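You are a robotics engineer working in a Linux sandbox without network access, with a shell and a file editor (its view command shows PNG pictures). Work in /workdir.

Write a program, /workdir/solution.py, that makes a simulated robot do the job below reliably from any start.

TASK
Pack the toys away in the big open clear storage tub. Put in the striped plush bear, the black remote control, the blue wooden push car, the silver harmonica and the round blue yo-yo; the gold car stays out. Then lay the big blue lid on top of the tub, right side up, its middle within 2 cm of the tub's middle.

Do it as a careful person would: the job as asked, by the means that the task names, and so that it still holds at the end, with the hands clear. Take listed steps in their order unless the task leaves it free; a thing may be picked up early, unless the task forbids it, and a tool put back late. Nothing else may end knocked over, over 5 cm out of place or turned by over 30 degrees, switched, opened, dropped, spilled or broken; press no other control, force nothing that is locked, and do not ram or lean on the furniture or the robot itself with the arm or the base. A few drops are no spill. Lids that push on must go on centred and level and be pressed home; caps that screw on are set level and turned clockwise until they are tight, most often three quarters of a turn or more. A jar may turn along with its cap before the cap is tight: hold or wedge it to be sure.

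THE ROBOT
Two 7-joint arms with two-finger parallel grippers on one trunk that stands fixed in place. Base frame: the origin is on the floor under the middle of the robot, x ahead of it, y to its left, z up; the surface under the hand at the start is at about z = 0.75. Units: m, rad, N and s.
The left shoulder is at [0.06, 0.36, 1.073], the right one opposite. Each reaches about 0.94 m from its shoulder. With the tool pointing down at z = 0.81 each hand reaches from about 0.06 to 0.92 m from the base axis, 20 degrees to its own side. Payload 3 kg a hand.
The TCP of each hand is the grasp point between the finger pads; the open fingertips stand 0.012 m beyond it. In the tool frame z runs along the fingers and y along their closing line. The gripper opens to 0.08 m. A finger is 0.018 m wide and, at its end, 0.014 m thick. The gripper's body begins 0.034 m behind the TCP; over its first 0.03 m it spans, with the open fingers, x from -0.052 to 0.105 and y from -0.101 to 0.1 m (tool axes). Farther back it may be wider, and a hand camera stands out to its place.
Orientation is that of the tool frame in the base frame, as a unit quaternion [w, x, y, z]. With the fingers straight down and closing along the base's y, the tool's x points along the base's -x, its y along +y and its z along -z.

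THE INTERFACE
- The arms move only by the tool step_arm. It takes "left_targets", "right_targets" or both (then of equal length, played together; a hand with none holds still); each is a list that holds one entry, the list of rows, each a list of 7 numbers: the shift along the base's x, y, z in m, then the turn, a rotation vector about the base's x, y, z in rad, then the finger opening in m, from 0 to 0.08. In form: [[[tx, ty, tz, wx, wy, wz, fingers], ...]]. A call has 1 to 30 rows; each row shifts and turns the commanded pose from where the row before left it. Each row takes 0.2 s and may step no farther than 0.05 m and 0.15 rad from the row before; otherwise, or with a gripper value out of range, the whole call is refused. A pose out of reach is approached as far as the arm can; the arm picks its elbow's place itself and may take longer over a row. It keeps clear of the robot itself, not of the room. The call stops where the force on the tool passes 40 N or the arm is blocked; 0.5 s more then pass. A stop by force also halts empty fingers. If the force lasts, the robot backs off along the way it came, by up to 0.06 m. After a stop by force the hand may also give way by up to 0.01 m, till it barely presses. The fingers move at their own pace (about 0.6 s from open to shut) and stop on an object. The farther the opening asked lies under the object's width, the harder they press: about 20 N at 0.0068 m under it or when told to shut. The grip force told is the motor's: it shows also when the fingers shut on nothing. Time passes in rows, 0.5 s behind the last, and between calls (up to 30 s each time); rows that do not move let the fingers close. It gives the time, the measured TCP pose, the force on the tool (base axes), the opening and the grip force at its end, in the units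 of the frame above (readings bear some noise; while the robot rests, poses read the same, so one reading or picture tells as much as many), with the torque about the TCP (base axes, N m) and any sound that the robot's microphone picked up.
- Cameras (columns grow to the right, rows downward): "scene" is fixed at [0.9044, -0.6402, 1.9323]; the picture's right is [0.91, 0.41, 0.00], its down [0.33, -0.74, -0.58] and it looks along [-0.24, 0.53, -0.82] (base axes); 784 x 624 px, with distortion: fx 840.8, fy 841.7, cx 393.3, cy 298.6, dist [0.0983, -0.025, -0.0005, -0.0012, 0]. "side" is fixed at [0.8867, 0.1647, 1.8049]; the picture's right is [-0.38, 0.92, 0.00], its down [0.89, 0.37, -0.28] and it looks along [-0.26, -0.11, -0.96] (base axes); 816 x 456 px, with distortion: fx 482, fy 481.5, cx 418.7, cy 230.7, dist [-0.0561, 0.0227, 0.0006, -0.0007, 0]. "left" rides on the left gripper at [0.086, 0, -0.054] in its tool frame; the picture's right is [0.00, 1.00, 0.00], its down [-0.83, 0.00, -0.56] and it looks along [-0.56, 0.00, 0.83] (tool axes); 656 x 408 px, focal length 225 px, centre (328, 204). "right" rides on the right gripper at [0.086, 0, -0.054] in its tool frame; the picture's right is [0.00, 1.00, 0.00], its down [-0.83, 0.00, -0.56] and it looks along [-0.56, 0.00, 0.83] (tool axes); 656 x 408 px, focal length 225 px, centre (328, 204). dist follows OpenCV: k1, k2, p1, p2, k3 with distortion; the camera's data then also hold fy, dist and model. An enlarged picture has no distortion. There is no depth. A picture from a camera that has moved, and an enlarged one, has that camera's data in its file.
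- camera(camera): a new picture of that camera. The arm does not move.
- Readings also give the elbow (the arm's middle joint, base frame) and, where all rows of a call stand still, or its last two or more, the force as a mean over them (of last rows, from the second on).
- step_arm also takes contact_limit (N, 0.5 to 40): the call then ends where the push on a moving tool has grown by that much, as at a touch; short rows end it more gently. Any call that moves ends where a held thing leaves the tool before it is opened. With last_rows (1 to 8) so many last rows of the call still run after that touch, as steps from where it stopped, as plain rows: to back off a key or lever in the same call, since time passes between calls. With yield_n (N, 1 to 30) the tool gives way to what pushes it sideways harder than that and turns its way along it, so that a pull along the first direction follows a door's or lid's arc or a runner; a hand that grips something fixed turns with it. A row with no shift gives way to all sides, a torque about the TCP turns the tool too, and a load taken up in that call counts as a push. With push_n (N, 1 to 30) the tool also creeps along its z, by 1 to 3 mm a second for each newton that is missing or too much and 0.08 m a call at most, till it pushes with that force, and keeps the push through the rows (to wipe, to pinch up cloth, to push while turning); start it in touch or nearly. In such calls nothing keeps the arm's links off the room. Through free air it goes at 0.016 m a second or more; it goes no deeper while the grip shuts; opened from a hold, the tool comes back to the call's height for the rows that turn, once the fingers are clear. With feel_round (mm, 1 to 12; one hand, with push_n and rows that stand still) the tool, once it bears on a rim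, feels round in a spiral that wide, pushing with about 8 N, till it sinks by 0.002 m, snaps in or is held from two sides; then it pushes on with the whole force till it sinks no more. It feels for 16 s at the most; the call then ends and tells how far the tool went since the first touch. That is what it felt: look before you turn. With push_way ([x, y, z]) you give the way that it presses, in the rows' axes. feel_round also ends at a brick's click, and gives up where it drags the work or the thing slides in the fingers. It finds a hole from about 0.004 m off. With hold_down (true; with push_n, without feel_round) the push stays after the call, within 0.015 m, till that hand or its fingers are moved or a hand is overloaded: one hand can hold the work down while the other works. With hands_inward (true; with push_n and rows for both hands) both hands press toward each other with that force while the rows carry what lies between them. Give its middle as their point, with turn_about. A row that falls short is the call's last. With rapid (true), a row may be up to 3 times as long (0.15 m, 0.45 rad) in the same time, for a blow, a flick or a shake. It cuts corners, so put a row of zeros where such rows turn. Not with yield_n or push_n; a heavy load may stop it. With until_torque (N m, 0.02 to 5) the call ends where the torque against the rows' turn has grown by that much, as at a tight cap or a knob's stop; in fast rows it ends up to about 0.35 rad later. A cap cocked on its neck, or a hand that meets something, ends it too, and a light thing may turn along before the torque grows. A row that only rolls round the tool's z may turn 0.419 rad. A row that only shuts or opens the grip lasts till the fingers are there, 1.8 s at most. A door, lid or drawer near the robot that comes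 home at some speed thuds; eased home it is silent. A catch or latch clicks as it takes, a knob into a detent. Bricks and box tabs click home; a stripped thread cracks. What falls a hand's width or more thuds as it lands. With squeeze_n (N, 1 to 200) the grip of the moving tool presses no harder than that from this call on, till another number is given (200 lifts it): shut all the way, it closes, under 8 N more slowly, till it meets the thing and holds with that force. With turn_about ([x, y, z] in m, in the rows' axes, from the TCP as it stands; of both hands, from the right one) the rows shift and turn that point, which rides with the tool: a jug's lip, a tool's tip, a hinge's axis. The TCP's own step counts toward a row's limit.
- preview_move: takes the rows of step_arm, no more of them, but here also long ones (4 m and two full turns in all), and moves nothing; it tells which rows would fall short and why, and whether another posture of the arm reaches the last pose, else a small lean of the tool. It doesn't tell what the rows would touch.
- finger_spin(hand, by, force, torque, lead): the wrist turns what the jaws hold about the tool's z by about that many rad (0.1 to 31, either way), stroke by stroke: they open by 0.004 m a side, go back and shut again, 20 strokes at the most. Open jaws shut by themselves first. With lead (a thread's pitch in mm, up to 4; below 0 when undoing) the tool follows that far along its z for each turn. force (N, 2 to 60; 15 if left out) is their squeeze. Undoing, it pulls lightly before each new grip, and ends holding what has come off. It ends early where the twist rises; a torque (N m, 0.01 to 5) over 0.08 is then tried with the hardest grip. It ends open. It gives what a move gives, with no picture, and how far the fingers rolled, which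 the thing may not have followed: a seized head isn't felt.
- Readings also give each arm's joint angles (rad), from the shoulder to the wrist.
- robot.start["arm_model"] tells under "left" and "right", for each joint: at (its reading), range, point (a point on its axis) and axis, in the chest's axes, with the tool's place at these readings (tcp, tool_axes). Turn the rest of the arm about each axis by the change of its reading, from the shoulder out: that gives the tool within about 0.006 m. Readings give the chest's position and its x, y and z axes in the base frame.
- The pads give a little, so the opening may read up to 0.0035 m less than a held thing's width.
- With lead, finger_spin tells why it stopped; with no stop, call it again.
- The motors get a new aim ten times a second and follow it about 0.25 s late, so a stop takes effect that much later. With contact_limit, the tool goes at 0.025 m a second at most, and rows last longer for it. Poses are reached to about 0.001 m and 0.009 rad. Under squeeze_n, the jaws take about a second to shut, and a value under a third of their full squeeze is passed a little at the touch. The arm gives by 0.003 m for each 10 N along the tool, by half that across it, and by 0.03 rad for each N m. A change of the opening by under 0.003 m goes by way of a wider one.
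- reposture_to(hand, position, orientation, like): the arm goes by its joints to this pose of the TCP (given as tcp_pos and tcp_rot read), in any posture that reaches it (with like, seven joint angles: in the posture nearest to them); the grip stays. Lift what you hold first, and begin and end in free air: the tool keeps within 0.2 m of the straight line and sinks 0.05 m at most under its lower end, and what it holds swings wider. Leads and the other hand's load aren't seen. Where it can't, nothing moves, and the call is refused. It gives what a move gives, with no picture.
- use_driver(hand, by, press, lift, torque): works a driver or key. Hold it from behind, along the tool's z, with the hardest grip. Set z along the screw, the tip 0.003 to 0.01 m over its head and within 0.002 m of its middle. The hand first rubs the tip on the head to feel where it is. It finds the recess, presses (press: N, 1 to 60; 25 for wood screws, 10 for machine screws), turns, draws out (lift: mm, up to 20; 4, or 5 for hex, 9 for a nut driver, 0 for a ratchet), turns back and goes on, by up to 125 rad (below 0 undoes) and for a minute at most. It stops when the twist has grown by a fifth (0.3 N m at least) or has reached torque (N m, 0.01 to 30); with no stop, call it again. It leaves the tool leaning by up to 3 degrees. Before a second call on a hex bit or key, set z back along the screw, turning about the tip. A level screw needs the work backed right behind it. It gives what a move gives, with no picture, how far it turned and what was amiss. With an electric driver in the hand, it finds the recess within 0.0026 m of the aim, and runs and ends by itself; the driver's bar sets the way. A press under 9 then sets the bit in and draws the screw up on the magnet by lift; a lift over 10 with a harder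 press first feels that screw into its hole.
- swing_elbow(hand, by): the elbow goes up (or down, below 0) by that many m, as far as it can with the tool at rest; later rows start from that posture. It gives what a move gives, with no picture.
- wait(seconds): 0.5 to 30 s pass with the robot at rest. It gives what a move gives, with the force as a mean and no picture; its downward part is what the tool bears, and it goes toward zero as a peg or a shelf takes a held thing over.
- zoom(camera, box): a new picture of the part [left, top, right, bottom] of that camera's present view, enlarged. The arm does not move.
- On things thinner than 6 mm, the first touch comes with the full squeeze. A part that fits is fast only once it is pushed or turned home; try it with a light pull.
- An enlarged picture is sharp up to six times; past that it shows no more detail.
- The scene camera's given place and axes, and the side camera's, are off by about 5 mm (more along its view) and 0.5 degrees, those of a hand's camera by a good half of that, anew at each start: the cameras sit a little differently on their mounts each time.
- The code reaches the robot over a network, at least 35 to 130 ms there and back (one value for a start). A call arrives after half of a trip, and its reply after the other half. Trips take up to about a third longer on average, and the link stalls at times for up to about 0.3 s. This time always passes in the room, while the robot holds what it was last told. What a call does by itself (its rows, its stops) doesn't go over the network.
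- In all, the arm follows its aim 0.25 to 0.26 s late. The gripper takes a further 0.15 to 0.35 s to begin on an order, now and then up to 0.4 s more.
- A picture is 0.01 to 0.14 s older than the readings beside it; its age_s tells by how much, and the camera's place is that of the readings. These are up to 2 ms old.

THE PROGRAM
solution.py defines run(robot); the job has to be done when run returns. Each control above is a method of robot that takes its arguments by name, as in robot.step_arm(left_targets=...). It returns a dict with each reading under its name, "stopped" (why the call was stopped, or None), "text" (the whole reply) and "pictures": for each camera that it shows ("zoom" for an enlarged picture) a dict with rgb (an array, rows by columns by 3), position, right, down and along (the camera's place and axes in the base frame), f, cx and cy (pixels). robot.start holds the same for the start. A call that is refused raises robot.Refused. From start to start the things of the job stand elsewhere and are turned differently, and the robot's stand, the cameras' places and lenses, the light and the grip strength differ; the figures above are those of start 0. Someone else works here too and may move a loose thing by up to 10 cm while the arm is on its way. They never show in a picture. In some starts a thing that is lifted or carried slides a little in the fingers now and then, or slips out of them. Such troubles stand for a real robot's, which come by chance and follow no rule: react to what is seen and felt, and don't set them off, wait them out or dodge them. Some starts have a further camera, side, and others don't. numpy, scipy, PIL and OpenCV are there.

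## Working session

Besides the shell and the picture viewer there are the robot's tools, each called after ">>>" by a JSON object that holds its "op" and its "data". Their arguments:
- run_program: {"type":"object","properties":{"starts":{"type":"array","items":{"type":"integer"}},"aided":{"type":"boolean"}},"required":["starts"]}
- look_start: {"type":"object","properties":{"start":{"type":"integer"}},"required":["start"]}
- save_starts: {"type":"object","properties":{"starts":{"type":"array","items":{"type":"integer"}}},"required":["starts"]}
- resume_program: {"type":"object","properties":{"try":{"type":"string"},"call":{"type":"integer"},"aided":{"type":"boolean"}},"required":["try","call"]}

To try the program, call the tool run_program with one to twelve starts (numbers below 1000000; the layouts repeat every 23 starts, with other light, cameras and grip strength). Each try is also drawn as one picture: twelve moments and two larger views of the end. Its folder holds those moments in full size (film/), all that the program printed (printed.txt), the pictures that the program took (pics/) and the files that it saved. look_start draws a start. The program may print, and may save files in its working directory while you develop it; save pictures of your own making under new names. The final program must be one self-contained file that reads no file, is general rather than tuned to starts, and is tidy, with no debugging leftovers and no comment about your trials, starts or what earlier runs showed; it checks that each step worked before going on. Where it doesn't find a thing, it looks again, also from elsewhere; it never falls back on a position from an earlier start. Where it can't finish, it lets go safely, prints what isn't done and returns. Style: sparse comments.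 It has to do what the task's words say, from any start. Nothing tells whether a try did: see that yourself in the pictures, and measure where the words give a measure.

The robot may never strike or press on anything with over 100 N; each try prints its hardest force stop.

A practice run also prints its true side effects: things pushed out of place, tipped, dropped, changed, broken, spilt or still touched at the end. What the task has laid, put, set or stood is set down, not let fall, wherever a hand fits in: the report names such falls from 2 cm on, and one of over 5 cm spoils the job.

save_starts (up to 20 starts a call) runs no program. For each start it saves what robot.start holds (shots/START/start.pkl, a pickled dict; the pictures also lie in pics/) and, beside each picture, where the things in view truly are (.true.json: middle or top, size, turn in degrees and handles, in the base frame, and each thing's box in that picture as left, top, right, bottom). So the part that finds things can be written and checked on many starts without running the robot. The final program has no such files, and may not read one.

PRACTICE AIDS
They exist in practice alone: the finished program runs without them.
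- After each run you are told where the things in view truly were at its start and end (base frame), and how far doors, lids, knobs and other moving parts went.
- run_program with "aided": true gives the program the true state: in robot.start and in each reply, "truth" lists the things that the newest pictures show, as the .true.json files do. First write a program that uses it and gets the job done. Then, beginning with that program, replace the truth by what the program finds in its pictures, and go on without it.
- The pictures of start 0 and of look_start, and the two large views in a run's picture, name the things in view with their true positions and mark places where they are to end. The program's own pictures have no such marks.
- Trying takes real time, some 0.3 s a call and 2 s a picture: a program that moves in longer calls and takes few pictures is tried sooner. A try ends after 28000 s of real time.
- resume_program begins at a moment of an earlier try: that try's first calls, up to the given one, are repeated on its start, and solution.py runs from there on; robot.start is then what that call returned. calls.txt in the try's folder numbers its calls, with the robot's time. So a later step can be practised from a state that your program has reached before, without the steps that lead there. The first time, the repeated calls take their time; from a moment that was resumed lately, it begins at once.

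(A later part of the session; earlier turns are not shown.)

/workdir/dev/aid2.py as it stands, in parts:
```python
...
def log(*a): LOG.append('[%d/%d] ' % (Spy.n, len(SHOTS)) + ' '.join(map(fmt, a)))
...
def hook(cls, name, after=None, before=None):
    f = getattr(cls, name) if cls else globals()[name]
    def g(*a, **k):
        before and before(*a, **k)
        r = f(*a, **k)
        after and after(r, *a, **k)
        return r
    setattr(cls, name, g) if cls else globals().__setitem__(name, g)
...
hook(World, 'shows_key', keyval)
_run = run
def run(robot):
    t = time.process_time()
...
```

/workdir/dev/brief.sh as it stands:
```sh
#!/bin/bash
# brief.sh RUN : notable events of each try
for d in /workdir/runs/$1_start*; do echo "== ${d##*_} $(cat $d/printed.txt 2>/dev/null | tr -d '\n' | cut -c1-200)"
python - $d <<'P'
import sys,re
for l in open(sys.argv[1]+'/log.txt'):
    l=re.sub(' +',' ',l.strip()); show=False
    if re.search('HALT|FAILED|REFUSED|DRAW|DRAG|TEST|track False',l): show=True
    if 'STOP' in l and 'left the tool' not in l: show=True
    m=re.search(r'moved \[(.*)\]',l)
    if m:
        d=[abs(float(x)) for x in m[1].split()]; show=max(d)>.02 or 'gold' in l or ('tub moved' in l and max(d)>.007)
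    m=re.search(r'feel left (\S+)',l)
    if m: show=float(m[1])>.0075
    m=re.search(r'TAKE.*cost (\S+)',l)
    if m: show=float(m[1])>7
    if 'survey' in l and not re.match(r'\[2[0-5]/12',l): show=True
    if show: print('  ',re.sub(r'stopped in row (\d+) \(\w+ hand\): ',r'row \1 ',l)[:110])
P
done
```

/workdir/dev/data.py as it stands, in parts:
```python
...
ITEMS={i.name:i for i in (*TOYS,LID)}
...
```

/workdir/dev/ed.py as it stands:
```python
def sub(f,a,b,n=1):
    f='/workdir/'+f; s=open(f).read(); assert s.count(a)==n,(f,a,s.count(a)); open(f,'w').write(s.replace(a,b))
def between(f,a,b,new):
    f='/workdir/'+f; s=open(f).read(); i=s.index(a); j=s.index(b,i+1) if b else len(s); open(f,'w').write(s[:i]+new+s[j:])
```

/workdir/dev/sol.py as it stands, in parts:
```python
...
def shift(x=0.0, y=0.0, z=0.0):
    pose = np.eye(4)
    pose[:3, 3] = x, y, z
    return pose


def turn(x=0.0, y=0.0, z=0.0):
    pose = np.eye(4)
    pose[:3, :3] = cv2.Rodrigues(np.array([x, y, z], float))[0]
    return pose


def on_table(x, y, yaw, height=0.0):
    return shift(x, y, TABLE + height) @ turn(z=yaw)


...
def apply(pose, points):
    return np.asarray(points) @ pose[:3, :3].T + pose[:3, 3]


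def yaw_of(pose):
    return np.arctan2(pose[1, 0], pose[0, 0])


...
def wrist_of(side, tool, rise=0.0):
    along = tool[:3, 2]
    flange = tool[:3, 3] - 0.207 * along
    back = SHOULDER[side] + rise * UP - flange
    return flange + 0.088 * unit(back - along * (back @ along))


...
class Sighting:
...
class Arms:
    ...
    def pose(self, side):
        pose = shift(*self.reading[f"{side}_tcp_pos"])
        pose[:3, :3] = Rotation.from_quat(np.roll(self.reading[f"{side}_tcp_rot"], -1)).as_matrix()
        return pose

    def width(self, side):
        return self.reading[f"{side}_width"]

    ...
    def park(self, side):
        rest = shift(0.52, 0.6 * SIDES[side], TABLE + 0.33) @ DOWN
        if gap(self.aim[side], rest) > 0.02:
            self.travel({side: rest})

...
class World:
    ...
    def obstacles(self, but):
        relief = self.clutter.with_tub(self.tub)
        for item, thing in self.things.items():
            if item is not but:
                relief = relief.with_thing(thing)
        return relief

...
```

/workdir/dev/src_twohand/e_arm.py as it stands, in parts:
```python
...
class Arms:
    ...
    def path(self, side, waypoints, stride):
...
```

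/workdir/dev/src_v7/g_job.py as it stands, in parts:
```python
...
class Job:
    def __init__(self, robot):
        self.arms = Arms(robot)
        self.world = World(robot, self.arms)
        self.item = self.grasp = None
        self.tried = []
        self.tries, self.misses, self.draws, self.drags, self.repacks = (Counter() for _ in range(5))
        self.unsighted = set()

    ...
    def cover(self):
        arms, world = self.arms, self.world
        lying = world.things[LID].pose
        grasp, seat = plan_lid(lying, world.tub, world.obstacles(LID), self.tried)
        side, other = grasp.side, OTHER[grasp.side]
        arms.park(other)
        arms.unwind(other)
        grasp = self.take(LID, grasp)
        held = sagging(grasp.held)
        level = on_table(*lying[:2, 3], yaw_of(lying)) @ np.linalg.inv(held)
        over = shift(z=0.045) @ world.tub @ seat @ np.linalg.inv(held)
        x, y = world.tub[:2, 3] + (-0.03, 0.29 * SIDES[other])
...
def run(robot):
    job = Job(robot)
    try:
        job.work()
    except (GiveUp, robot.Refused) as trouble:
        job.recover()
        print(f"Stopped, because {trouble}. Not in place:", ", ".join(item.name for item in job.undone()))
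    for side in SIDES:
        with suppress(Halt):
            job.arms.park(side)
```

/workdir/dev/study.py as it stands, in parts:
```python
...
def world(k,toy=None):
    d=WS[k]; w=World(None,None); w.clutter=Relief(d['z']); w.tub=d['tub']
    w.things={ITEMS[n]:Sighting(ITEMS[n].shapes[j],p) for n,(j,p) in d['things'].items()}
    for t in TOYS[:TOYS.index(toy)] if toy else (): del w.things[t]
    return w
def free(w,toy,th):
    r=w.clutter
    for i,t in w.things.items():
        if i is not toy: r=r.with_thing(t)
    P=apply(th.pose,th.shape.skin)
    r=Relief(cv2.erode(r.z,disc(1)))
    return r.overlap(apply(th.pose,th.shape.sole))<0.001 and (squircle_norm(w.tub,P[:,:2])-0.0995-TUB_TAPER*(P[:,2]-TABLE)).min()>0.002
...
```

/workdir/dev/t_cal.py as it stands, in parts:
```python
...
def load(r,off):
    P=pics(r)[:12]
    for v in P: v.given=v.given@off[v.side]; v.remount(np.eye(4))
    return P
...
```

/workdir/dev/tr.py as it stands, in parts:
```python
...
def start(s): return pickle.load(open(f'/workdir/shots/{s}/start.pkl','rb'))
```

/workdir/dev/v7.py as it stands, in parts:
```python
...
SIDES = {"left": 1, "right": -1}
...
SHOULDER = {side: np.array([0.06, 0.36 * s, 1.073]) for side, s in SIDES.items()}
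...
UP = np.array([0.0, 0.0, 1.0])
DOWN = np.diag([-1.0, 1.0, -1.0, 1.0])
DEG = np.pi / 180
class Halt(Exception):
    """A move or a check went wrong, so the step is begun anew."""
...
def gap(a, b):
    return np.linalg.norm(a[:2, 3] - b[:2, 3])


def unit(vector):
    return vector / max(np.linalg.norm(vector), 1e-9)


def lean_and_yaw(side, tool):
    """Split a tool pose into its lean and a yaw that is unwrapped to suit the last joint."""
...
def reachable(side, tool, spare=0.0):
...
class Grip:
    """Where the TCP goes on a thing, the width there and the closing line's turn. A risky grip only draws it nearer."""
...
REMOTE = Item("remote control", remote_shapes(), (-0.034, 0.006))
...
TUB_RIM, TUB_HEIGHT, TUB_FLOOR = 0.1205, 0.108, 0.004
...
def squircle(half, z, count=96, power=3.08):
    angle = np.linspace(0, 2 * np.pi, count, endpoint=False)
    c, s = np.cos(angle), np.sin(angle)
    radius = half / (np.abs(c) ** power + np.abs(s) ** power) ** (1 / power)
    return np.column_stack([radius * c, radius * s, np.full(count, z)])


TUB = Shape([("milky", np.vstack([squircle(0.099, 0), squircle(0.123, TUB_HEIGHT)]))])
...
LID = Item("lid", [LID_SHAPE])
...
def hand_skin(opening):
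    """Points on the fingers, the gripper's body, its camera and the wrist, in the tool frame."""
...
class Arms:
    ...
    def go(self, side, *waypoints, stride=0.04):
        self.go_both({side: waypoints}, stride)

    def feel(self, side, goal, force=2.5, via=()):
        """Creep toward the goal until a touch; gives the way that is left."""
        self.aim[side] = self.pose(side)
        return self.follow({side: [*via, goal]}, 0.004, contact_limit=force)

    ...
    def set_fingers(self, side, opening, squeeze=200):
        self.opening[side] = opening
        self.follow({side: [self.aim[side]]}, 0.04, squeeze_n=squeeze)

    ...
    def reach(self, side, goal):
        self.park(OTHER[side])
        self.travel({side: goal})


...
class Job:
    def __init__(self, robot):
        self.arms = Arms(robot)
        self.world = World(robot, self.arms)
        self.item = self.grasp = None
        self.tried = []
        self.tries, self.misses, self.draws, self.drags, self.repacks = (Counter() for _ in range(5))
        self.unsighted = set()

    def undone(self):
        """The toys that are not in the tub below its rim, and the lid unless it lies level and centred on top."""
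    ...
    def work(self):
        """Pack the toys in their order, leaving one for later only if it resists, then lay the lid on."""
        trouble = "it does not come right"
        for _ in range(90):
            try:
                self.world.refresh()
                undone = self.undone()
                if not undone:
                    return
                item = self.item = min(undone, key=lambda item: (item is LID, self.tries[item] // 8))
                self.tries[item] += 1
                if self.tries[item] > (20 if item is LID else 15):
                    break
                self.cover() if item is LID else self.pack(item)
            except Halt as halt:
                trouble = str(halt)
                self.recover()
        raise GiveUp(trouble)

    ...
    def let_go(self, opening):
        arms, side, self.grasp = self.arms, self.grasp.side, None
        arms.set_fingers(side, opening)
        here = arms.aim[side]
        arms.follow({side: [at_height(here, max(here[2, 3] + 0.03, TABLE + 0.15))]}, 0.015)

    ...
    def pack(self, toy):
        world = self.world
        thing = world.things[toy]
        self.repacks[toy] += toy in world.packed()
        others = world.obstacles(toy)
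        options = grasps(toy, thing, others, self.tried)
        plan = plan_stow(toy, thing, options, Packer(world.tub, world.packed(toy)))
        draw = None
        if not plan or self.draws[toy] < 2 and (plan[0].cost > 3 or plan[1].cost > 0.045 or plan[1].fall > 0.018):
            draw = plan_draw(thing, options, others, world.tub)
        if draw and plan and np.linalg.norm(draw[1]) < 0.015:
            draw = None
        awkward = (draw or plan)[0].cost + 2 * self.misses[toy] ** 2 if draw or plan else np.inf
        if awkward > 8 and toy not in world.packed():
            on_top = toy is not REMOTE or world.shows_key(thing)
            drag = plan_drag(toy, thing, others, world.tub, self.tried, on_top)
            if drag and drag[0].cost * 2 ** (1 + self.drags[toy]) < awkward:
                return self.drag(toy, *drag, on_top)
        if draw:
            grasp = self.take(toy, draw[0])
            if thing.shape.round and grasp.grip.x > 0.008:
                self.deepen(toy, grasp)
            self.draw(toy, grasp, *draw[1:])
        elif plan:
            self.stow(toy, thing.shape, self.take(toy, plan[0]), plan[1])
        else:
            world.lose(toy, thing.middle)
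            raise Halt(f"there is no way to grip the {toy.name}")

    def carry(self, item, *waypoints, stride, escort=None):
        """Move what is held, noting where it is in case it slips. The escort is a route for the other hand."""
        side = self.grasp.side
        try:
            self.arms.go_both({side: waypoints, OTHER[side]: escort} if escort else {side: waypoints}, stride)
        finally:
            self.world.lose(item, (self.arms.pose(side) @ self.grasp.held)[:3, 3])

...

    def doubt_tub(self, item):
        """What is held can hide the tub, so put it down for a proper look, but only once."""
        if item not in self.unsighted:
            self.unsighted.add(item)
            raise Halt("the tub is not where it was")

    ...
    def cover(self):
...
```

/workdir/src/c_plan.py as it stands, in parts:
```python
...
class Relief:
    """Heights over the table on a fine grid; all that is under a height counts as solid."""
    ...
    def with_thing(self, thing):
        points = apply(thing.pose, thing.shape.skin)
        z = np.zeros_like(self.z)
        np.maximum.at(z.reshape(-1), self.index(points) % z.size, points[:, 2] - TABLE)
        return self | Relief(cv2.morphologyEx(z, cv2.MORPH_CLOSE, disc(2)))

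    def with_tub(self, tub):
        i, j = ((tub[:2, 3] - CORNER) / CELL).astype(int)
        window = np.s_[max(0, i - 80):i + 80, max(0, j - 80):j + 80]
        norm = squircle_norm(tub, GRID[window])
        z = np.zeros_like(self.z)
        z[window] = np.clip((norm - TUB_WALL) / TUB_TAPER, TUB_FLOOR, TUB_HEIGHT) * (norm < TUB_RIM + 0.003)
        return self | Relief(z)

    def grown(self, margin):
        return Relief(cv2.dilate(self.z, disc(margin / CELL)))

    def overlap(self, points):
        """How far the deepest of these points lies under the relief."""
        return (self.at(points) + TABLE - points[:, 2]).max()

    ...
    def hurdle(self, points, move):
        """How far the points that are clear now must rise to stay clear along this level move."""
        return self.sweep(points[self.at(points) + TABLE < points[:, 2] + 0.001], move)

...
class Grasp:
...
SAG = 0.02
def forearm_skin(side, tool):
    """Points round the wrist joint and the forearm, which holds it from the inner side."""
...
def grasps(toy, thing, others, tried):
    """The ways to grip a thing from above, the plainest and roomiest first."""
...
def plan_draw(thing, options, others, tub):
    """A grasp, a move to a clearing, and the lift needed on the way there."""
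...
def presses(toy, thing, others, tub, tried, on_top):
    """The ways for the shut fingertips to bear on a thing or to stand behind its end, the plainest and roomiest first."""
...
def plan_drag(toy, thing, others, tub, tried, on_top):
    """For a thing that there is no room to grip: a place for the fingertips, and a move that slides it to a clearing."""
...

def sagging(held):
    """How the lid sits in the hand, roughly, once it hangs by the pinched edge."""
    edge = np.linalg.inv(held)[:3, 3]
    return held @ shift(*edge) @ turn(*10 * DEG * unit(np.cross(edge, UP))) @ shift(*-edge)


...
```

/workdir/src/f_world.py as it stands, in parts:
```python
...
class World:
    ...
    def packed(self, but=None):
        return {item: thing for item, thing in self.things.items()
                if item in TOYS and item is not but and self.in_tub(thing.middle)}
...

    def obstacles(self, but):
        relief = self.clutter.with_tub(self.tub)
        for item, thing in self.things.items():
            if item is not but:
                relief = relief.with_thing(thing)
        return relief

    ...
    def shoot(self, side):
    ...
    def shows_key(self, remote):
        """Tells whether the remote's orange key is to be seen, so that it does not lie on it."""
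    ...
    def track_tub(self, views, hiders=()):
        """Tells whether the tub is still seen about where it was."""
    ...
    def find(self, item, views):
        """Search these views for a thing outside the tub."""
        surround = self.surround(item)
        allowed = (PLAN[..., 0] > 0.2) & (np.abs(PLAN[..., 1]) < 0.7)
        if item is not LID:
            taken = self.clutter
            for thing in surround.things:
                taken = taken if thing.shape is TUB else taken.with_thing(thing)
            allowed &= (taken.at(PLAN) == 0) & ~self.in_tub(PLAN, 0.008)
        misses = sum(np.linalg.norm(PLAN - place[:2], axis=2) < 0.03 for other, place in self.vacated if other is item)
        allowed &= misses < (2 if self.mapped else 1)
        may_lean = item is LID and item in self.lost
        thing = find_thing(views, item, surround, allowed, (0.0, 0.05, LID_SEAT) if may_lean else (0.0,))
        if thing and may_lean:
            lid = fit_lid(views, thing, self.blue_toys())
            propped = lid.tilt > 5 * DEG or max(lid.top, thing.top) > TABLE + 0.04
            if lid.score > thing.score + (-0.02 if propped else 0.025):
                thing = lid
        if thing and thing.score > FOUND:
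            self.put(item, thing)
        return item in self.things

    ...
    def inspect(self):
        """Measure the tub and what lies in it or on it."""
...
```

View /tmp/sheet.png

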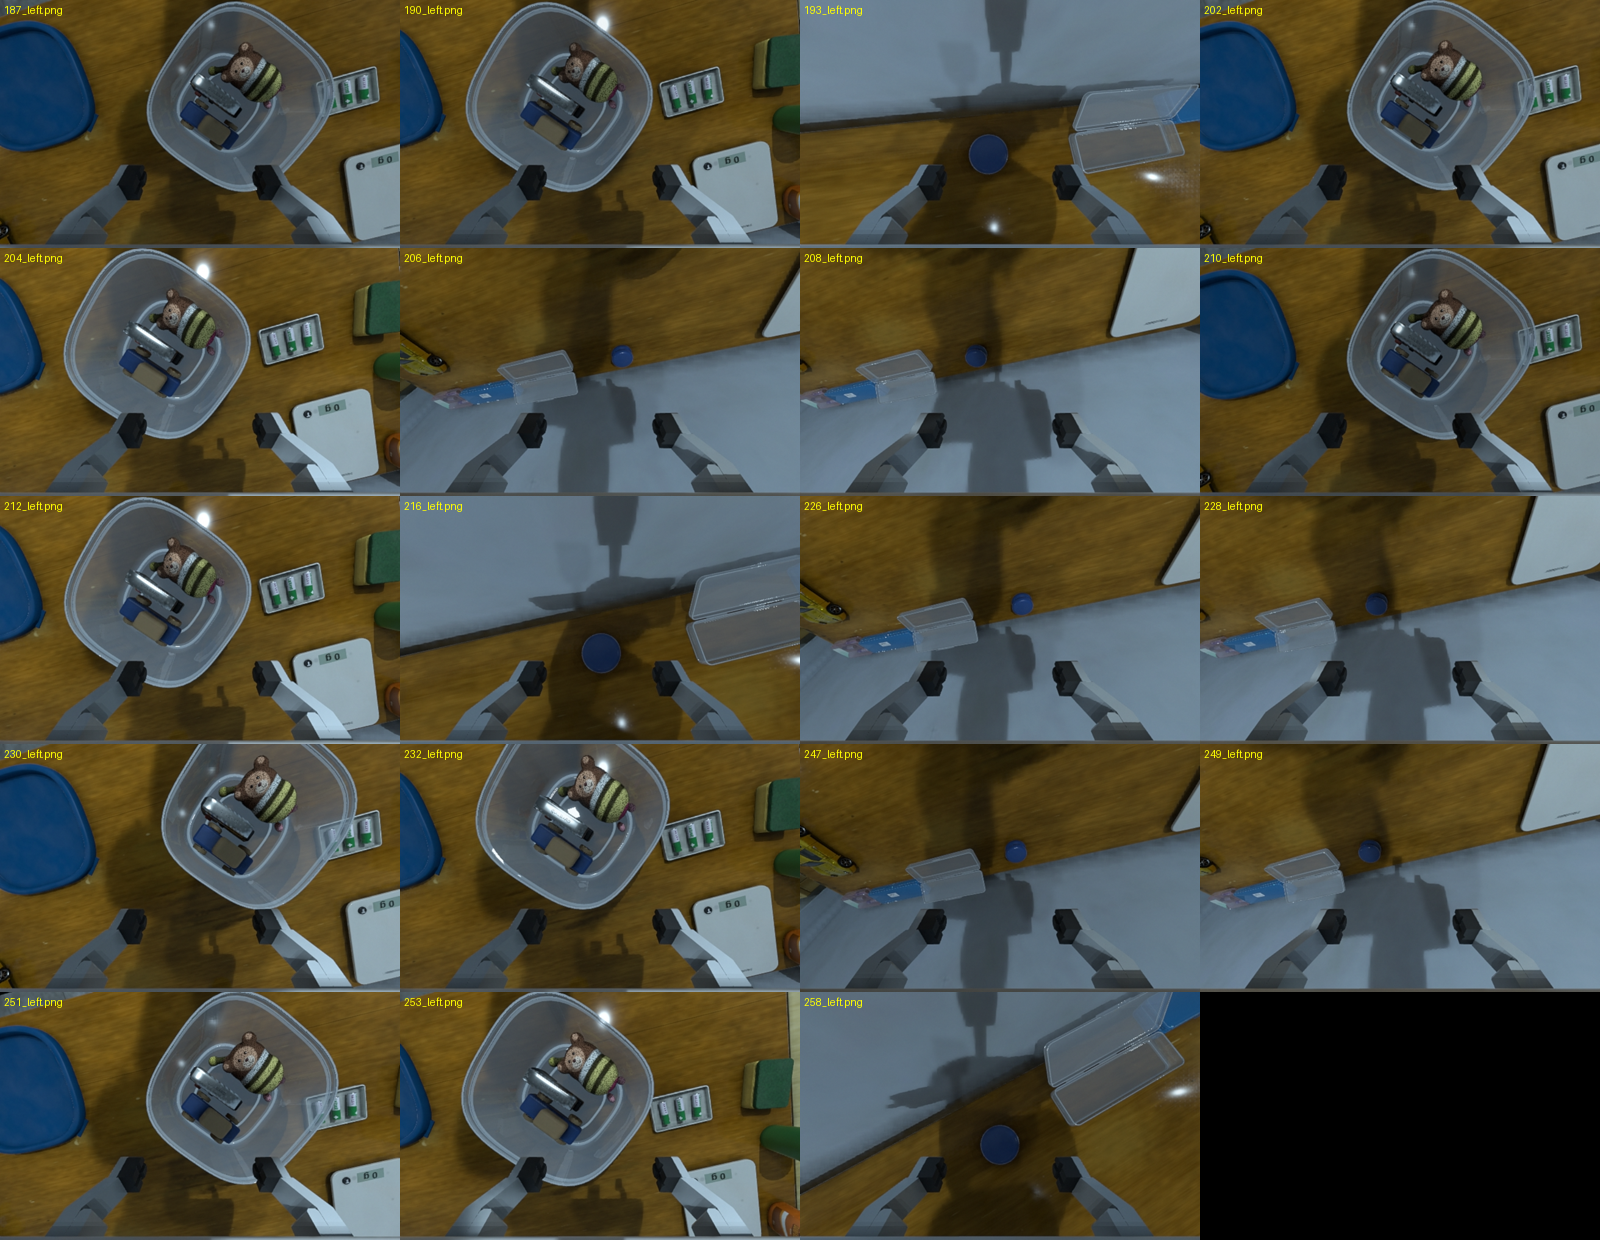

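```bash
cd /workdir; cat > dev/stub.py <<'E'
def run(robot):
    s = robot.start
    print({k[5:]: s[k] for k in ("left_tcp_pos", "left_tcp_rot", "left_contact_force", "left_joint angles", "left_elbow")}, s["stopped"])
    for c in ("scene", "right"):
        r = robot.camera(camera=c)
E
cp dev/stub.py solution.py
```

```text
(no output)
```

>>> {"op": "resume_program", "data": {"try": "075_start394", "call": 183, "aided": true}}

```text
start 394: the program ran to its end; ended at 437 s after 2 calls; force stops 0; side effects: none; picture: runs/076_start394/film.png
truly, at the start (base frame, m): striped plush bear middle [0.715, -0.239, 0.78]; clear storage tub middle [0.567, 0.218, 0.804], turned -142.0 degrees; blue wooden push car middle [0.864, 0.319, 0.785], turned -51.0 degrees; black remote control middle [0.725, -0.071, 0.765], turned 92.0 degrees; yo-yo middle [0.88, 0.033, 0.768], turned 162.0 degrees; harmonica middle [0.837, -0.095, 0.76], turned -87.0 degrees; blue tub lid middle [0.42, -0.184, 0.757], turned -90.0 degrees
truly, at the end (base frame, m): striped plush bear middle [0.488, 0.302, 0.785]; clear storage tub middle [0.531, 0.249, 0.804], turned -140.0 degrees; blue wooden push car middle [0.565, 0.203, 0.789], turned -142.0 degrees; black remote control middle [0.51, 0.227, 0.769], turned 40.0 degrees; yo-yo middle [0.937, 0.114, 0.768], turned 165.0 degrees; harmonica middle [0.51, 0.223, 0.795], turned 41.0 degrees; blue tub lid middle [0.42, -0.184, 0.757], turned -90.0 degrees; clear pencil case middle [0.917, -0.136, 0.76], turned -90.0 degrees; clear pencil case lid middle [0.981, -0.136, 0.791], turned to 134.7 degrees (shut 0.0, open 110.0); rear push car wheels middle [0.594, 0.227, 0.77], turned to -12.5 degrees (shut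 0.0, open 360.0); kitchen scale tare button middle [0.779, 0.47, 0.769], slid to -0.0 (shut 0.0, open 0.002); front push car wheels middle [0.535, 0.179, 0.77], turned to -4.8 degrees (shut 0.0, open 360.0); rear axle middle [0.713, -0.425, 0.765], turned to -0.0 degrees (shut 0.0, open 360.0); kitchen scale middle [0.865, 0.525, 0.759], turned -90.0 degrees; small steel screwdriver middle [0.741, -0.529, 0.754], turned -149.0 degrees; right car door middle [0.771, -0.458, 0.779], turned to 0.0 degrees (shut 0.0, open 60.0)
truly, parts that move: rear axle turns from 0 (shut) to 360 (open) degrees: -0 at the start, -0 to -0 on the way, -0 at the end; left car door turns from 0 (shut) to 60 (open) degrees: 0 at the start, 0 to 0 on the way, 0 at the end; left front wheel turns from 0 (shut) to 360 (open) degrees: 0 at the start, 0 to 0 on the way, 0 at the end; rear push car wheels turns from 0 (shut) to 360 (open) degrees: 0 at the start, -12.5 to 4.1 on the way, -12.5 at the end; front push car wheels turns from 0 (shut) to 360 (open) degrees: 0 at the start, -4.8 to 4.6 on the way, -4.8 at the end; clear pencil case lid turns from 0 (shut) to 110 (open) degrees: 134.7 at the start, 134.7 to 134.7 on the way, 134.7 at the end; kitchen scale tare button slides from 0 (shut) to 2 (open) mm: -0 at the start, -0 to -0 on the way, -0 at the end; surface spray bottle trigger turns from 0 (shut) to 20 (open) degrees: -0 at the start, -0 to -0 on the way, -0 at the end
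{'tcp_pos': [0.9208, 0.118, 0.7758], 'tcp_rot': [0.041, 0.916, -0.095, 0.387], 'contact_force': [0.9, 0.5, -0.6], 'joint angles': [0.185, 1.58, 0.208, 0.543, -0.545, 0.244, -2.775], 'elbow': [0.3674, 0.2825, 0.9889]} None
```

```bash
cd /workdir; cp dev/v7.py solution.py; ls runs/076_start394/pics | tail -5
```

```text
220_scene.json
220_scene.png
221_right.json
221_right.png
```

View /workdir/runs/076_start394/pics/220_scene.png

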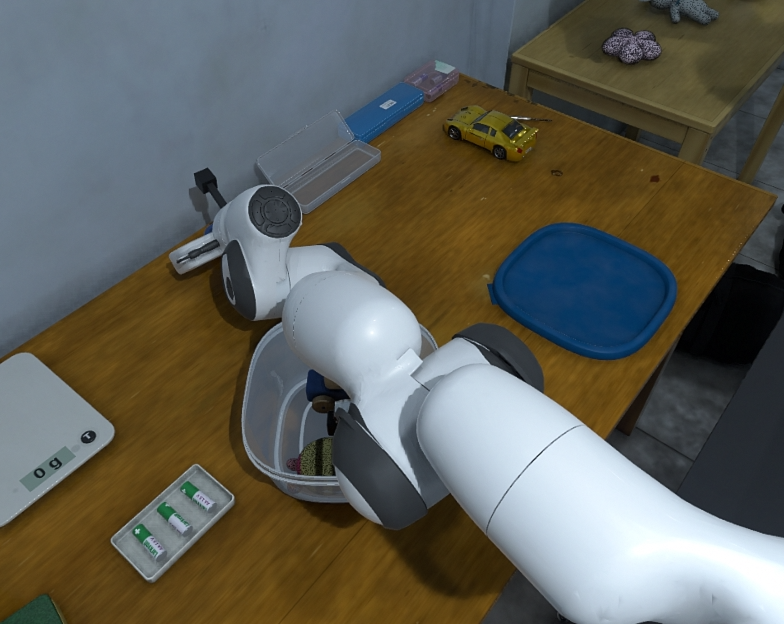

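```bash
cd /workdir/dev; cat > t_394.py <<'E'
from study import *
w=world(394%23,YOYO); print(w.tub[:2,3],yaw_of(w.tub)/DEG)
th=Sighting(YOYO.shapes[0],on_table(.937,.114,0)); o=w.obstacles(YOYO)
print('reach',[np.linalg.norm(th.pose[:2,3]-s[:2]) for s in SHOULDER.values()])
G=grasps(YOYO,th,o,[]); r=o.grown(.012)
for g in G[:6]: print(g.grip.x,'%.1f'%g.cost,np.round(g.tool[:3,2],2),'graze %.3f'%r.overlap(forearm_skin(g.side,g.tool)))
d=plan_draw(th,G,o,w.tub); print('draw',d and (d[0].cost,d[1]))
for p in presses(YOYO,th,o,w.tub,[],True)[:4]: print('press',p.grip.x,'%.1f'%p.cost,np.round(p.tool[:3,2],2),'graze %.3f'%r.overlap(forearm_skin(p.side,p.tool)))
d=plan_drag(YOYO,th,o,w.tub,[],True); print('drag',d and (d[0].cost,d[1]))
T=shift(.9208,.118,.7758); T[:3,:3]=Rotation.from_quat([.916,-.095,.387,.041]).as_matrix()
F=forearm_skin('left',T); print('actual',T[:3,2],'graze',r.overlap(F),'wrist',wrist_of('left',T),wrist_of('left',T,.2), 'skin x',F[:,0].min(),F[:,0].max())
for x in np.arange(.5,.76,.04):
    m=np.abs(F[:,0]-x)<.02
    if m.any(): print('%.2f'%x,F[m][F[m][:,2].argmin()])
st=pickle.load(open(sorted(glob.glob('/workdir/shots/*/start.pkl'))[0],'rb')); M=st['arm_model']['left']; 
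J=M['joints'] if 'joints' in M else M; print({k:(v if k!='joints' else '') for k,v in M.items()})
q=[0.185,1.58,0.208,0.543,-0.545,0.244,-2.775]; A=np.eye(4)
for j,a in zip(J,q):
    p,ax=np.array(j['point']),np.array(j['axis']); print(apply(A,p)+(0,0,1.073),A[:3,:3]@ax,j['range'])
    A=A@shift(*p)@turn(*ax*(a-j['at']))@shift(*-p)
print(apply(A,M['tcp'])+(0,0,1.073))
E
python3 t_394.py
```

```text
[0.566 0.218] 38.38165898939346
reach [np.float64(0.9108485055155989), np.float64(0.9968976878295986)]
0.0175 53.4 [ 0.64 -0.34 -0.69] graze 0.045
0.0175 55.4 [ 0.68 -0.25 -0.69] graze 0.050
0.0175 57.2 [ 0.71 -0.12 -0.69] graze 0.052
0.0175 57.5 [ 0.71 -0.16 -0.69] graze 0.051
0.0175 57.7 [ 0.69 -0.22 -0.69] graze 0.051
draw (np.float64(57.67288675592735), array([0.003, 0.156, 0.   ]))
drag None
actual [ 0.702 -0.149 -0.697] graze 0.05164131843501152 wrist [0.719 0.174 0.858] [0.721 0.18  0.858] skin x 0.5048868504577471 0.7799376476934785
0.50 [0.517 0.226 0.929]
0.54 [0.56  0.193 0.895]
0.58 [0.6   0.149 0.863]
0.62 [0.639 0.101 0.831]
0.66 [0.674 0.095 0.795]
0.70 [0.686 0.09  0.793]
0.74 [0.723 0.117 0.805]
{'at': [0.12078, -0.18466, 0.09913, 2.11604, 0.01955, 1.20951, 0.21118], 'range': [[-2.86234, 2.86234], [-1.72788, 1.72788], [-2.86234, 2.86234], [0.10472, 3.03687], [-2.86234, 2.86234], [-0.57596, 3.12414], [-3.64774, 2.07694]], 'point': [[0.06, 0.36, 0.0], [0.06, 0.36, 0.0], [0.0024, 0.367, 0.3106], [0.0815, 0.3492, 0.3257], [0.4609, 0.2661, 0.2671], [0.4609, 0.2661, 0.2671], [0.5469, 0.2477, 0.1601]], 'axis': [[0.0, 0.0, -1.0], [0.1204, 0.9927, 0.0], [0.1823, -0.0221, -0.983], [0.2165, 0.9761, 0.0182], [-0.9146, 0.1962, 0.3535], [0.2098, 0.9778, -0.0001], [0.0001, 0.0, 1.0]], 'slides': [False, False, False, False, False, False, False], 'tcp': [0.5469, 0.2477, 0.0601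], 'tool_axes': [[-1.0, 0.0002, 0.0001], [0.0002, 1.0, 0.0], [-0.0001, 0.0, -1.0]]}Traceback (most recent call last):
  File "/workdir/dev/t_394.py", line 19, in <module>
    p,ax=np.array(j['point']),np.array(j['axis']); print(apply(A,p)+(0,0,1.073),A[:3,:3]@ax,j['range'])
                  ~^^^^^^^^^
TypeError: string indices must be integers, not 'str'
```

```bash
cd /workdir
python3 - <<'E'
import sys; sys.path.insert(0,'dev')
from ed import *
sub('src/c_plan.py','''def sagging(held):''','''def plan_haul(tub, others, move):
    """A pinch on the tub's rim, in line with its middle, by which it can be slid that far, if its way is free."""
    if others.grown(0.006).hurdle(apply(tub, TUB.skin), move) > 0.001:
        return None
    rim = apply(tub, squircle(TUB_RIM - 0.002, TUB_HEIGHT - 0.003))
    ahead = np.array([unit(point - rim.mean(0)) @ move for point in rim])
    found = []
    for side, i, half_turn in product(SIDES, (ahead.argmax(), ahead.argmin()), (0, np.pi)):
        x, y, _ = rim[i] - rim[i - 1]
        tool = shift(*rim[i]) @ turn(z=np.arctan2(y, x) + half_turn) @ DOWN
        if all(reachable(side, shift(*step) @ tool, 0.01) for step in (0.1 * UP, 0 * UP, move)):
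            cost = np.linalg.norm(rim[i] - SHOULDER[side]) + 0.1 * abs(lean_and_yaw(side, tool)[2])
            found.append(Grasp(side, tool, np.linalg.inv(tool) @ tub, Grip(0.0, TUB_HEIGHT, 0.006), 0.03, cost))
    return min(found, key=lambda pinch: pinch.cost, default=None)


def plan_room(toy, thing, others, tub, limit):
    """The pinch and the shortest slide that take the tub out of the way of a grasp that costs less than the limit."""
    walls = Relief().with_tub(tub).grown(0.03)
    limbs = [np.vstack([apply(grasp.tool, hand_skin(grasp.opening)), forearm_skin(grasp.side, grasp.tool) - SAG * UP])
             for grasp in grasps(toy, thing, others, [])[:3] if grasp.cost < limit]
    for length, bearing, limb in product(np.arange(0, 0.13, 0.01), np.arange(0, 360, 15) * DEG, limbs):
        move = apply(turn(z=bearing), (length, 0, 0))
        if walls.overlap(limb - move) < 0 and (pinch := plan_haul(tub, others, move)):
            return (pinch, move) if length > 0.015 else None
    return None


def sagging(held):''')
sub('src/f_world.py','''    def obstacles(self, but):
        relief = self.clutter.with_tub(self.tub)
''','''    def obstacles(self, but, tub=True):
        relief = self.clutter.with_tub(self.tub) if tub else self.clutter
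''')
sub('src/g_job.py','''        self.unsighted = set()
''','''        self.unsighted = set()
        self.hauls = []
''')
sub('src/g_job.py','''        if awkward > 8 and toy not in world.packed():
            on_top = toy is not REMOTE or world.shows_key(thing)
            drag = plan_drag(toy, thing, others, world.tub, self.tried, on_top)
            if drag and drag[0].cost * 2 ** (1 + self.drags[toy]) < awkward:
                return self.drag(toy, *drag, on_top)
        if draw:
''','''        if awkward > 8 and toy not in world.packed() and self.make_room(toy, awkward / 2):
            return
        if draw:
''')
sub('src/g_job.py','''    def carry(self, item,''','''    def make_room(self, toy, limit):
        """Slide the toy clear, or else the tub aside, if that costs less than the limit; tells whether it was done."""
        world = self.world
        thing = world.things[toy]
        on_top = toy is not REMOTE or world.shows_key(thing)
        drag = plan_drag(toy, thing, world.obstacles(toy), world.tub, self.tried, on_top)
        if drag and drag[0].cost * 2 ** self.drags[toy] < limit:
            self.drag(toy, *drag, on_top)
            return True
        room = limit > 8 and len(self.hauls) < 3 and plan_room(toy, thing, world.obstacles(toy, tub=False), world.tub, limit)
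        if room:
            self.hauls.append(self.haul(*room))
        return bool(room)

    def carry(self, item,''')
sub('src/g_job.py','''    def doubt_tub(self, item):''','''    def haul(self, pinch, move):
        """Slide the tub by its rim; gives the move that it is seen to have made."""
        arms, world, side = self.arms, self.world, pinch.side
        before = world.tub
        arms.reach(side, shift(z=0.12) @ pinch.tool)
        if not world.track_tub([world.shoot(side)]) or gap(before, world.tub) > 0.008:
            raise Halt("the tub is not where it was")
        arms.opening[side] = pinch.opening
        arms.go(side, shift(z=0.035) @ pinch.tool)
        if arms.feel(side, pinch.tool, 3.5) < pinch.grip.leeway:
            arms.set_fingers(side, 0.0, 10)
            arms.feel(side, shift(*move) @ arms.aim[side], 12)
        self.grasp = pinch
        self.let_go(pinch.opening)
        world.inspect()
        return (world.tub - before)[:3, 3]

    def put_tub_back(self):
        pinch = plan_haul(self.world.tub, self.world.obstacles(None, tub=False), -self.hauls[-1])
        if pinch:
            self.hauls[-1] += self.haul(pinch, -self.hauls[-1])
        if not pinch or np.linalg.norm(self.hauls[-1]) < 0.015:
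            self.hauls.pop()

    def doubt_tub(self, item):''')
sub('src/g_job.py','''                self.cover() if item is LID else self.pack(item)
''','''                if item is not LID:
                    self.pack(item)
                elif self.hauls:
                    self.put_tub_back()
                else:
                    self.cover()
''')
E
grep -n "def map_clutter" -A32 src/d_see.py
```

```text
485:def map_clutter(views, things=None):
486-    """The wall and what lies before the table; given the known things, also all else that covers it."""
487-    seen = bare = np.zeros(PLAN.shape[:2], bool)
488-    votes = np.zeros((2, *seen.shape))
489-    for view in views:
490-        mask = Surround(things or ()).mask(view)
491-        for vote, height in zip(votes, (0.025, 0)):
492-            pixels = from_above(view, height)
493-            clear, wood = cv2.erode(sample(mask, pixels), disc(2)) > 0.99, sample(view.paints["wood"], pixels)
494-            vote += clear * (0.6 - wood) * steepness(view) ** 2
495-        seen, bare = seen | clear, bare | clear & (wood > 0.88)
496-    # Glossy flanks mirror the wood, so the steeper views can outvote a slanting one.
497-    bare &= votes.min(0) <= 0
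498-    z = np.zeros(seen.shape)
499-    if things:
500-        _, labels, sizes, _ = cv2.connectedComponentsWithStats((seen & ~bare).astype(np.uint8), connectivity=4)
501-        covered = (labels > 0) & (sizes[labels, cv2.CC_STAT_AREA] > 40)
502-        covered = cv2.dilate(cv2.morphologyEx(covered.astype(np.uint8), cv2.MORPH_CLOSE, disc(3)), disc(1))
503-        # The broader a thing is, the higher it is taken to be.
504-        z = covered * np.minimum(0.07, 0.02 + 1.5 * STEP * cv2.distanceTransform(covered, cv2.DIST_L2, 3))
505-    table = PLAN[(cv2.morphologyEx(bare.astype(np.uint8), cv2.MORPH_OPEN, disc(3)) > 0) & (np.abs(PLAN[..., 1]) < 0.5), 0]
506-    z[PLAN[..., 0] < table.min(initial=0.3)] = 0.002
507-    z[PLAN[..., 0] > table.max(initial=0.9)] = 0.4
508-    to_plan = np.c_[np.eye(2) * CELL, (CORNER - PLAN[0, 0])[::-1]] / STEP
509-    flags = cv2.INTER_NEAREST | cv2.WARP_INVERSE_MAP
510-    return Relief(cv2.warpAffine(z.astype(np.float32), to_plan, GRID.shape[1::-1], flags=flags, borderMode=cv2.BORDER_REPLICATE))
```

```bash
cd /workdir; python3 - <<'E'
import sys; sys.path.insert(0,'dev')
from ed import *
sub('src/c_plan.py','others.grown(0.006).hurdle(apply(tub, TUB.skin), move)','others.grown(0.012).hurdle(apply(tub, TUB.skin), move)')
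sub('src/c_plan.py','(pinch := plan_haul(tub, others, move))','(pinch := plan_haul(tub, others.with_thing(thing), move))')
sub('src/g_job.py','''        self.hauls = []
''','''        self.hauled = np.zeros(3)
''')
sub('src/g_job.py','self.drags, self.repacks = (Counter() for _ in range(5))','self.drags, self.hauls, self.repacks = (Counter() for _ in range(6))')
sub('src/g_job.py','len(self.hauls) < 3','self.hauls[toy] < 2')
sub('src/g_job.py','''            self.hauls.append(self.haul(*room))
''','''            self.hauls[toy] += 1
            self.haul(*room)
''')
sub('src/g_job.py','"""Slide the tub by its rim; gives the move that it is seen to have made."""','"""Slide the tub by its rim, and see how far it went."""')
between('src/g_job.py','        return (world.tub - before)[:3, 3]','    def doubt_tub','''        self.hauled += (world.tub - before)[:3, 3]

    def put_tub_back(self):
        while np.linalg.norm(self.hauled) > 0.015 and self.hauls[LID] < 3:
            self.hauls[LID] += 1
            pinch = plan_haul(self.world.tub, self.world.obstacles(None, tub=False), -self.hauled)
            if pinch:
                self.haul(pinch, -self.hauled)

''')
sub('src/g_job.py','''                if item is not LID:
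                    self.pack(item)
                elif self.hauls:
                    self.put_tub_back()
                else:
                    self.cover()
''','''                self.cover() if item is LID else self.pack(item)
''')
sub('src/g_job.py','''        lying = world.things[LID].pose
''','''        self.put_tub_back()
        lying = world.things[LID].pose
''')
sub('src/g_job.py','''    for side in SIDES:
        with suppress(Halt):
            job.arms.park(side)''','''    if np.linalg.norm(job.hauled) > 0.04:
        print("The tub is not back in its place.")
    for side in SIDES:
        with suppress(Halt):
            job.arms.park(side)''')
sub('dev/aid2.py',"_run = run\n","""hook(Job, 'haul', lambda r, j, p, m: log('TEST hauled', j.hauled, 'yaw', yaw_of(j.world.tub) / DEG), lambda j, p, m: log('TEST HAUL', p.side, p.tool[:3, 3], m, 'yaw', yaw_of(j.world.tub) / DEG))
hook(Job, 'let_go', None, lambda j, o: j.grasp.grip.z == TUB_HEIGHT and log('TEST rim', j.arms.width(j.grasp.side), j.arms.reading[j.grasp.side + '_contact_force']))
_run = run
""")
E
dev/build.sh dev/truthpose.py dev/aid2.py; cd dev; cat > t_room.py <<'E'
from study import *
R=[r for f in (0,1) for r in pickle.load(open(f'/workdir/dev/study{f}.pkl','rb')) if r['cost']>8]
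R.sort(key=lambda r:(r['toy'],r['k']))
R.insert(0,dict(k=3,toy='yo-yo',pose=on_table(.937,.114,0),norm=.4,reach=.911))
for r in R[int(sys.argv[1])::2]:
    toy=ITEMS[r['toy']]; w=world(r['k'],toy); th=Sighting(w.things[toy].shape,r['pose']); o=w.obstacles(toy)
    G=grasps(toy,th,o,[]); c=G[0].cost if G else np.inf; d=plan_drag(toy,th,o,w.tub,[],True)
    if c<16 or d and d[0].cost<c/2: continue
    t=time.time(); m=plan_room(toy,th,w.obstacles(toy,False),w.tub,c/2); t=time.time()-t; s=''
    if m:
        w.tub=shift(*m[1])@w.tub; o=w.obstacles(toy); G=grasps(toy,th,o,[]); dr=plan_draw(th,G,o,w.tub); d2=plan_drag(toy,th,o,w.tub,[],True)
        s=(m[0].side,m[1][:2],'then grip %.0f'%G[0].cost,dr and ('%.0f'%dr[0].cost,dr[1][:2],'%.3f'%dr[2]),d2 and '%.0f'%d2[0].cost)
    print(r['k'],r['toy'],th.pose[:2,3],'n%.3f r%.3f'%(r['norm'],r['reach']),'grip %.0f drag %.0f'%(c,d[0].cost if d else 999),'|',*s,'%.1fs'%t,flush=True)
E
(timeout 560 python3 t_room.py 0 > /tmp/c0.txt 2>&1 & timeout 560 python3 t_room.py 1 > /tmp/c1.txt 2>&1; wait); cat /tmp/c0.txt /tmp/c1.txt
```

```text
3 yo-yo [0.937 0.114] n0.400 r0.911 grip 53 drag 999 | left [-0.049  0.049] then grip 13 ('13', array([-0.017, -0.004]), '0.002') 7 0.5s
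1 yo-yo [0.955 0.119] n0.422 r0.927 grip inf drag 999 | 0.5s
3 yo-yo [0.959 0.015] n0.414 r0.963 grip inf drag 999 | 0.5s
7 yo-yo [0.912 0.064] n0.348 r0.902 grip 25 drag 999 | left [-0.087  0.05 ] then grip 7 ('8', array([-0.042, -0.014]), '0.002') 8 0.5s
11 harmonica [ 0.881 -0.046] n0.373 r0.879 grip 25 drag 18 | 0.2s
15 push car [0.977 0.164] n0.450 r0.938 grip inf drag 999 | 0.3s
3 yo-yo [0.945 0.056] n0.379 r0.936 grip inf drag 999 | 0.5s
```

>>> {"op": "run_program", "data": {"starts": [394], "aided": true}}

```text
start 394: the program ran to its end; ended at 562 s after 235 calls; force stops 0; side effects: none; picture: runs/077_start394/film.png
truly, at the start (base frame, m): striped plush bear middle [0.715, -0.239, 0.78]; clear storage tub middle [0.567, 0.218, 0.804], turned -142.0 degrees; blue wooden push car middle [0.864, 0.319, 0.785], turned -51.0 degrees; black remote control middle [0.725, -0.071, 0.765], turned 92.0 degrees; yo-yo middle [0.88, 0.033, 0.768], turned 162.0 degrees; harmonica middle [0.837, -0.095, 0.76], turned -87.0 degrees; blue tub lid middle [0.42, -0.184, 0.757], turned -90.0 degrees
truly, at the end (base frame, m): striped plush bear middle [0.519, 0.268, 0.785]; clear storage tub middle [0.567, 0.218, 0.804], turned -142.0 degrees; blue wooden push car middle [0.595, 0.167, 0.789], turned -146.0 degrees; black remote control middle [0.546, 0.198, 0.769], turned 37.0 degrees; yo-yo middle [0.601, 0.266, 0.772], turned -173.0 degrees; harmonica middle [0.539, 0.195, 0.795], turned 40.0 degrees; blue tub lid middle [0.567, 0.218, 0.857], turned -50.0 degrees; sponge middle [0.6, 0.645, 0.766]; battery middle [0.61, 0.505, 0.761], turned -3.0 degrees; battery middle [0.61, 0.47, 0.761], turned 0.0 degrees; plastic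 cup middle [0.725, 0.67, 0.8], turned -90.0 degrees; white battery tray middle [0.61, 0.47, 0.757], turned -90.0 degrees; battery middle [0.61, 0.435, 0.761], turned 3.0 degrees; rear axle middle [0.713, -0.425, 0.765], turned to -0.0 degrees (shut 0.0, open 360.0); small steel screwdriver middle [0.741, -0.529, 0.754], turned -149.0 degrees; right car door middle [0.771, -0.458, 0.779], turned to 0.0 degrees (shut 0.0, open 60.0)
truly, parts that move: rear axle turns from 0 (shut) to 360 (open) degrees: -0 at the start, -0 to -0 on the way, -0 at the end; left car door turns from 0 (shut) to 60 (open) degrees: 0 at the start, 0 to 0 on the way, 0 at the end; left front wheel turns from 0 (shut) to 360 (open) degrees: 0 at the start, 0 to 0 on the way, 0 at the end; rear push car wheels turns from 0 (shut) to 360 (open) degrees: 0 at the start, -2.4 to 8.8 on the way, 8.8 at the end; right car door turns from 0 (shut) to 60 (open) degrees: 0 at the start, 0 to 0 on the way, 0 at the end; front push car wheels turns from 0 (shut) to 360 (open) degrees: 0 at the start, -5.4 to 30.6 on the way, 30.6 at the end; clear pencil case lid turns from 0 (shut) to 110 (open) degrees: 134.7 at the start, 134.7 to 134.7 on the way, 134.7 at the end; kitchen scale tare button slides from 0 (shut) to 2 (open) mm: -0 at the start, -0 to -0 on the way, -0 at the end
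```

```bash
cd /workdir; dev/brief.sh 077
```

```text
== start394 
   [53/20] t 125 black remote control moved [-0.02 -0.051 0.001] tilt 0
   [59/22] HALT the remote control is not where it was
   [110/36] DRAG True harmonica right cost 4.938 x 0.000 at [ 0.841 -0.099 0.785] lean [ -9. -12.] [-0.057 -0.005
   [116/36] feel left 0.015
   [161/47] DRAW [-0.11 -0.103 0. ] 0.002
```

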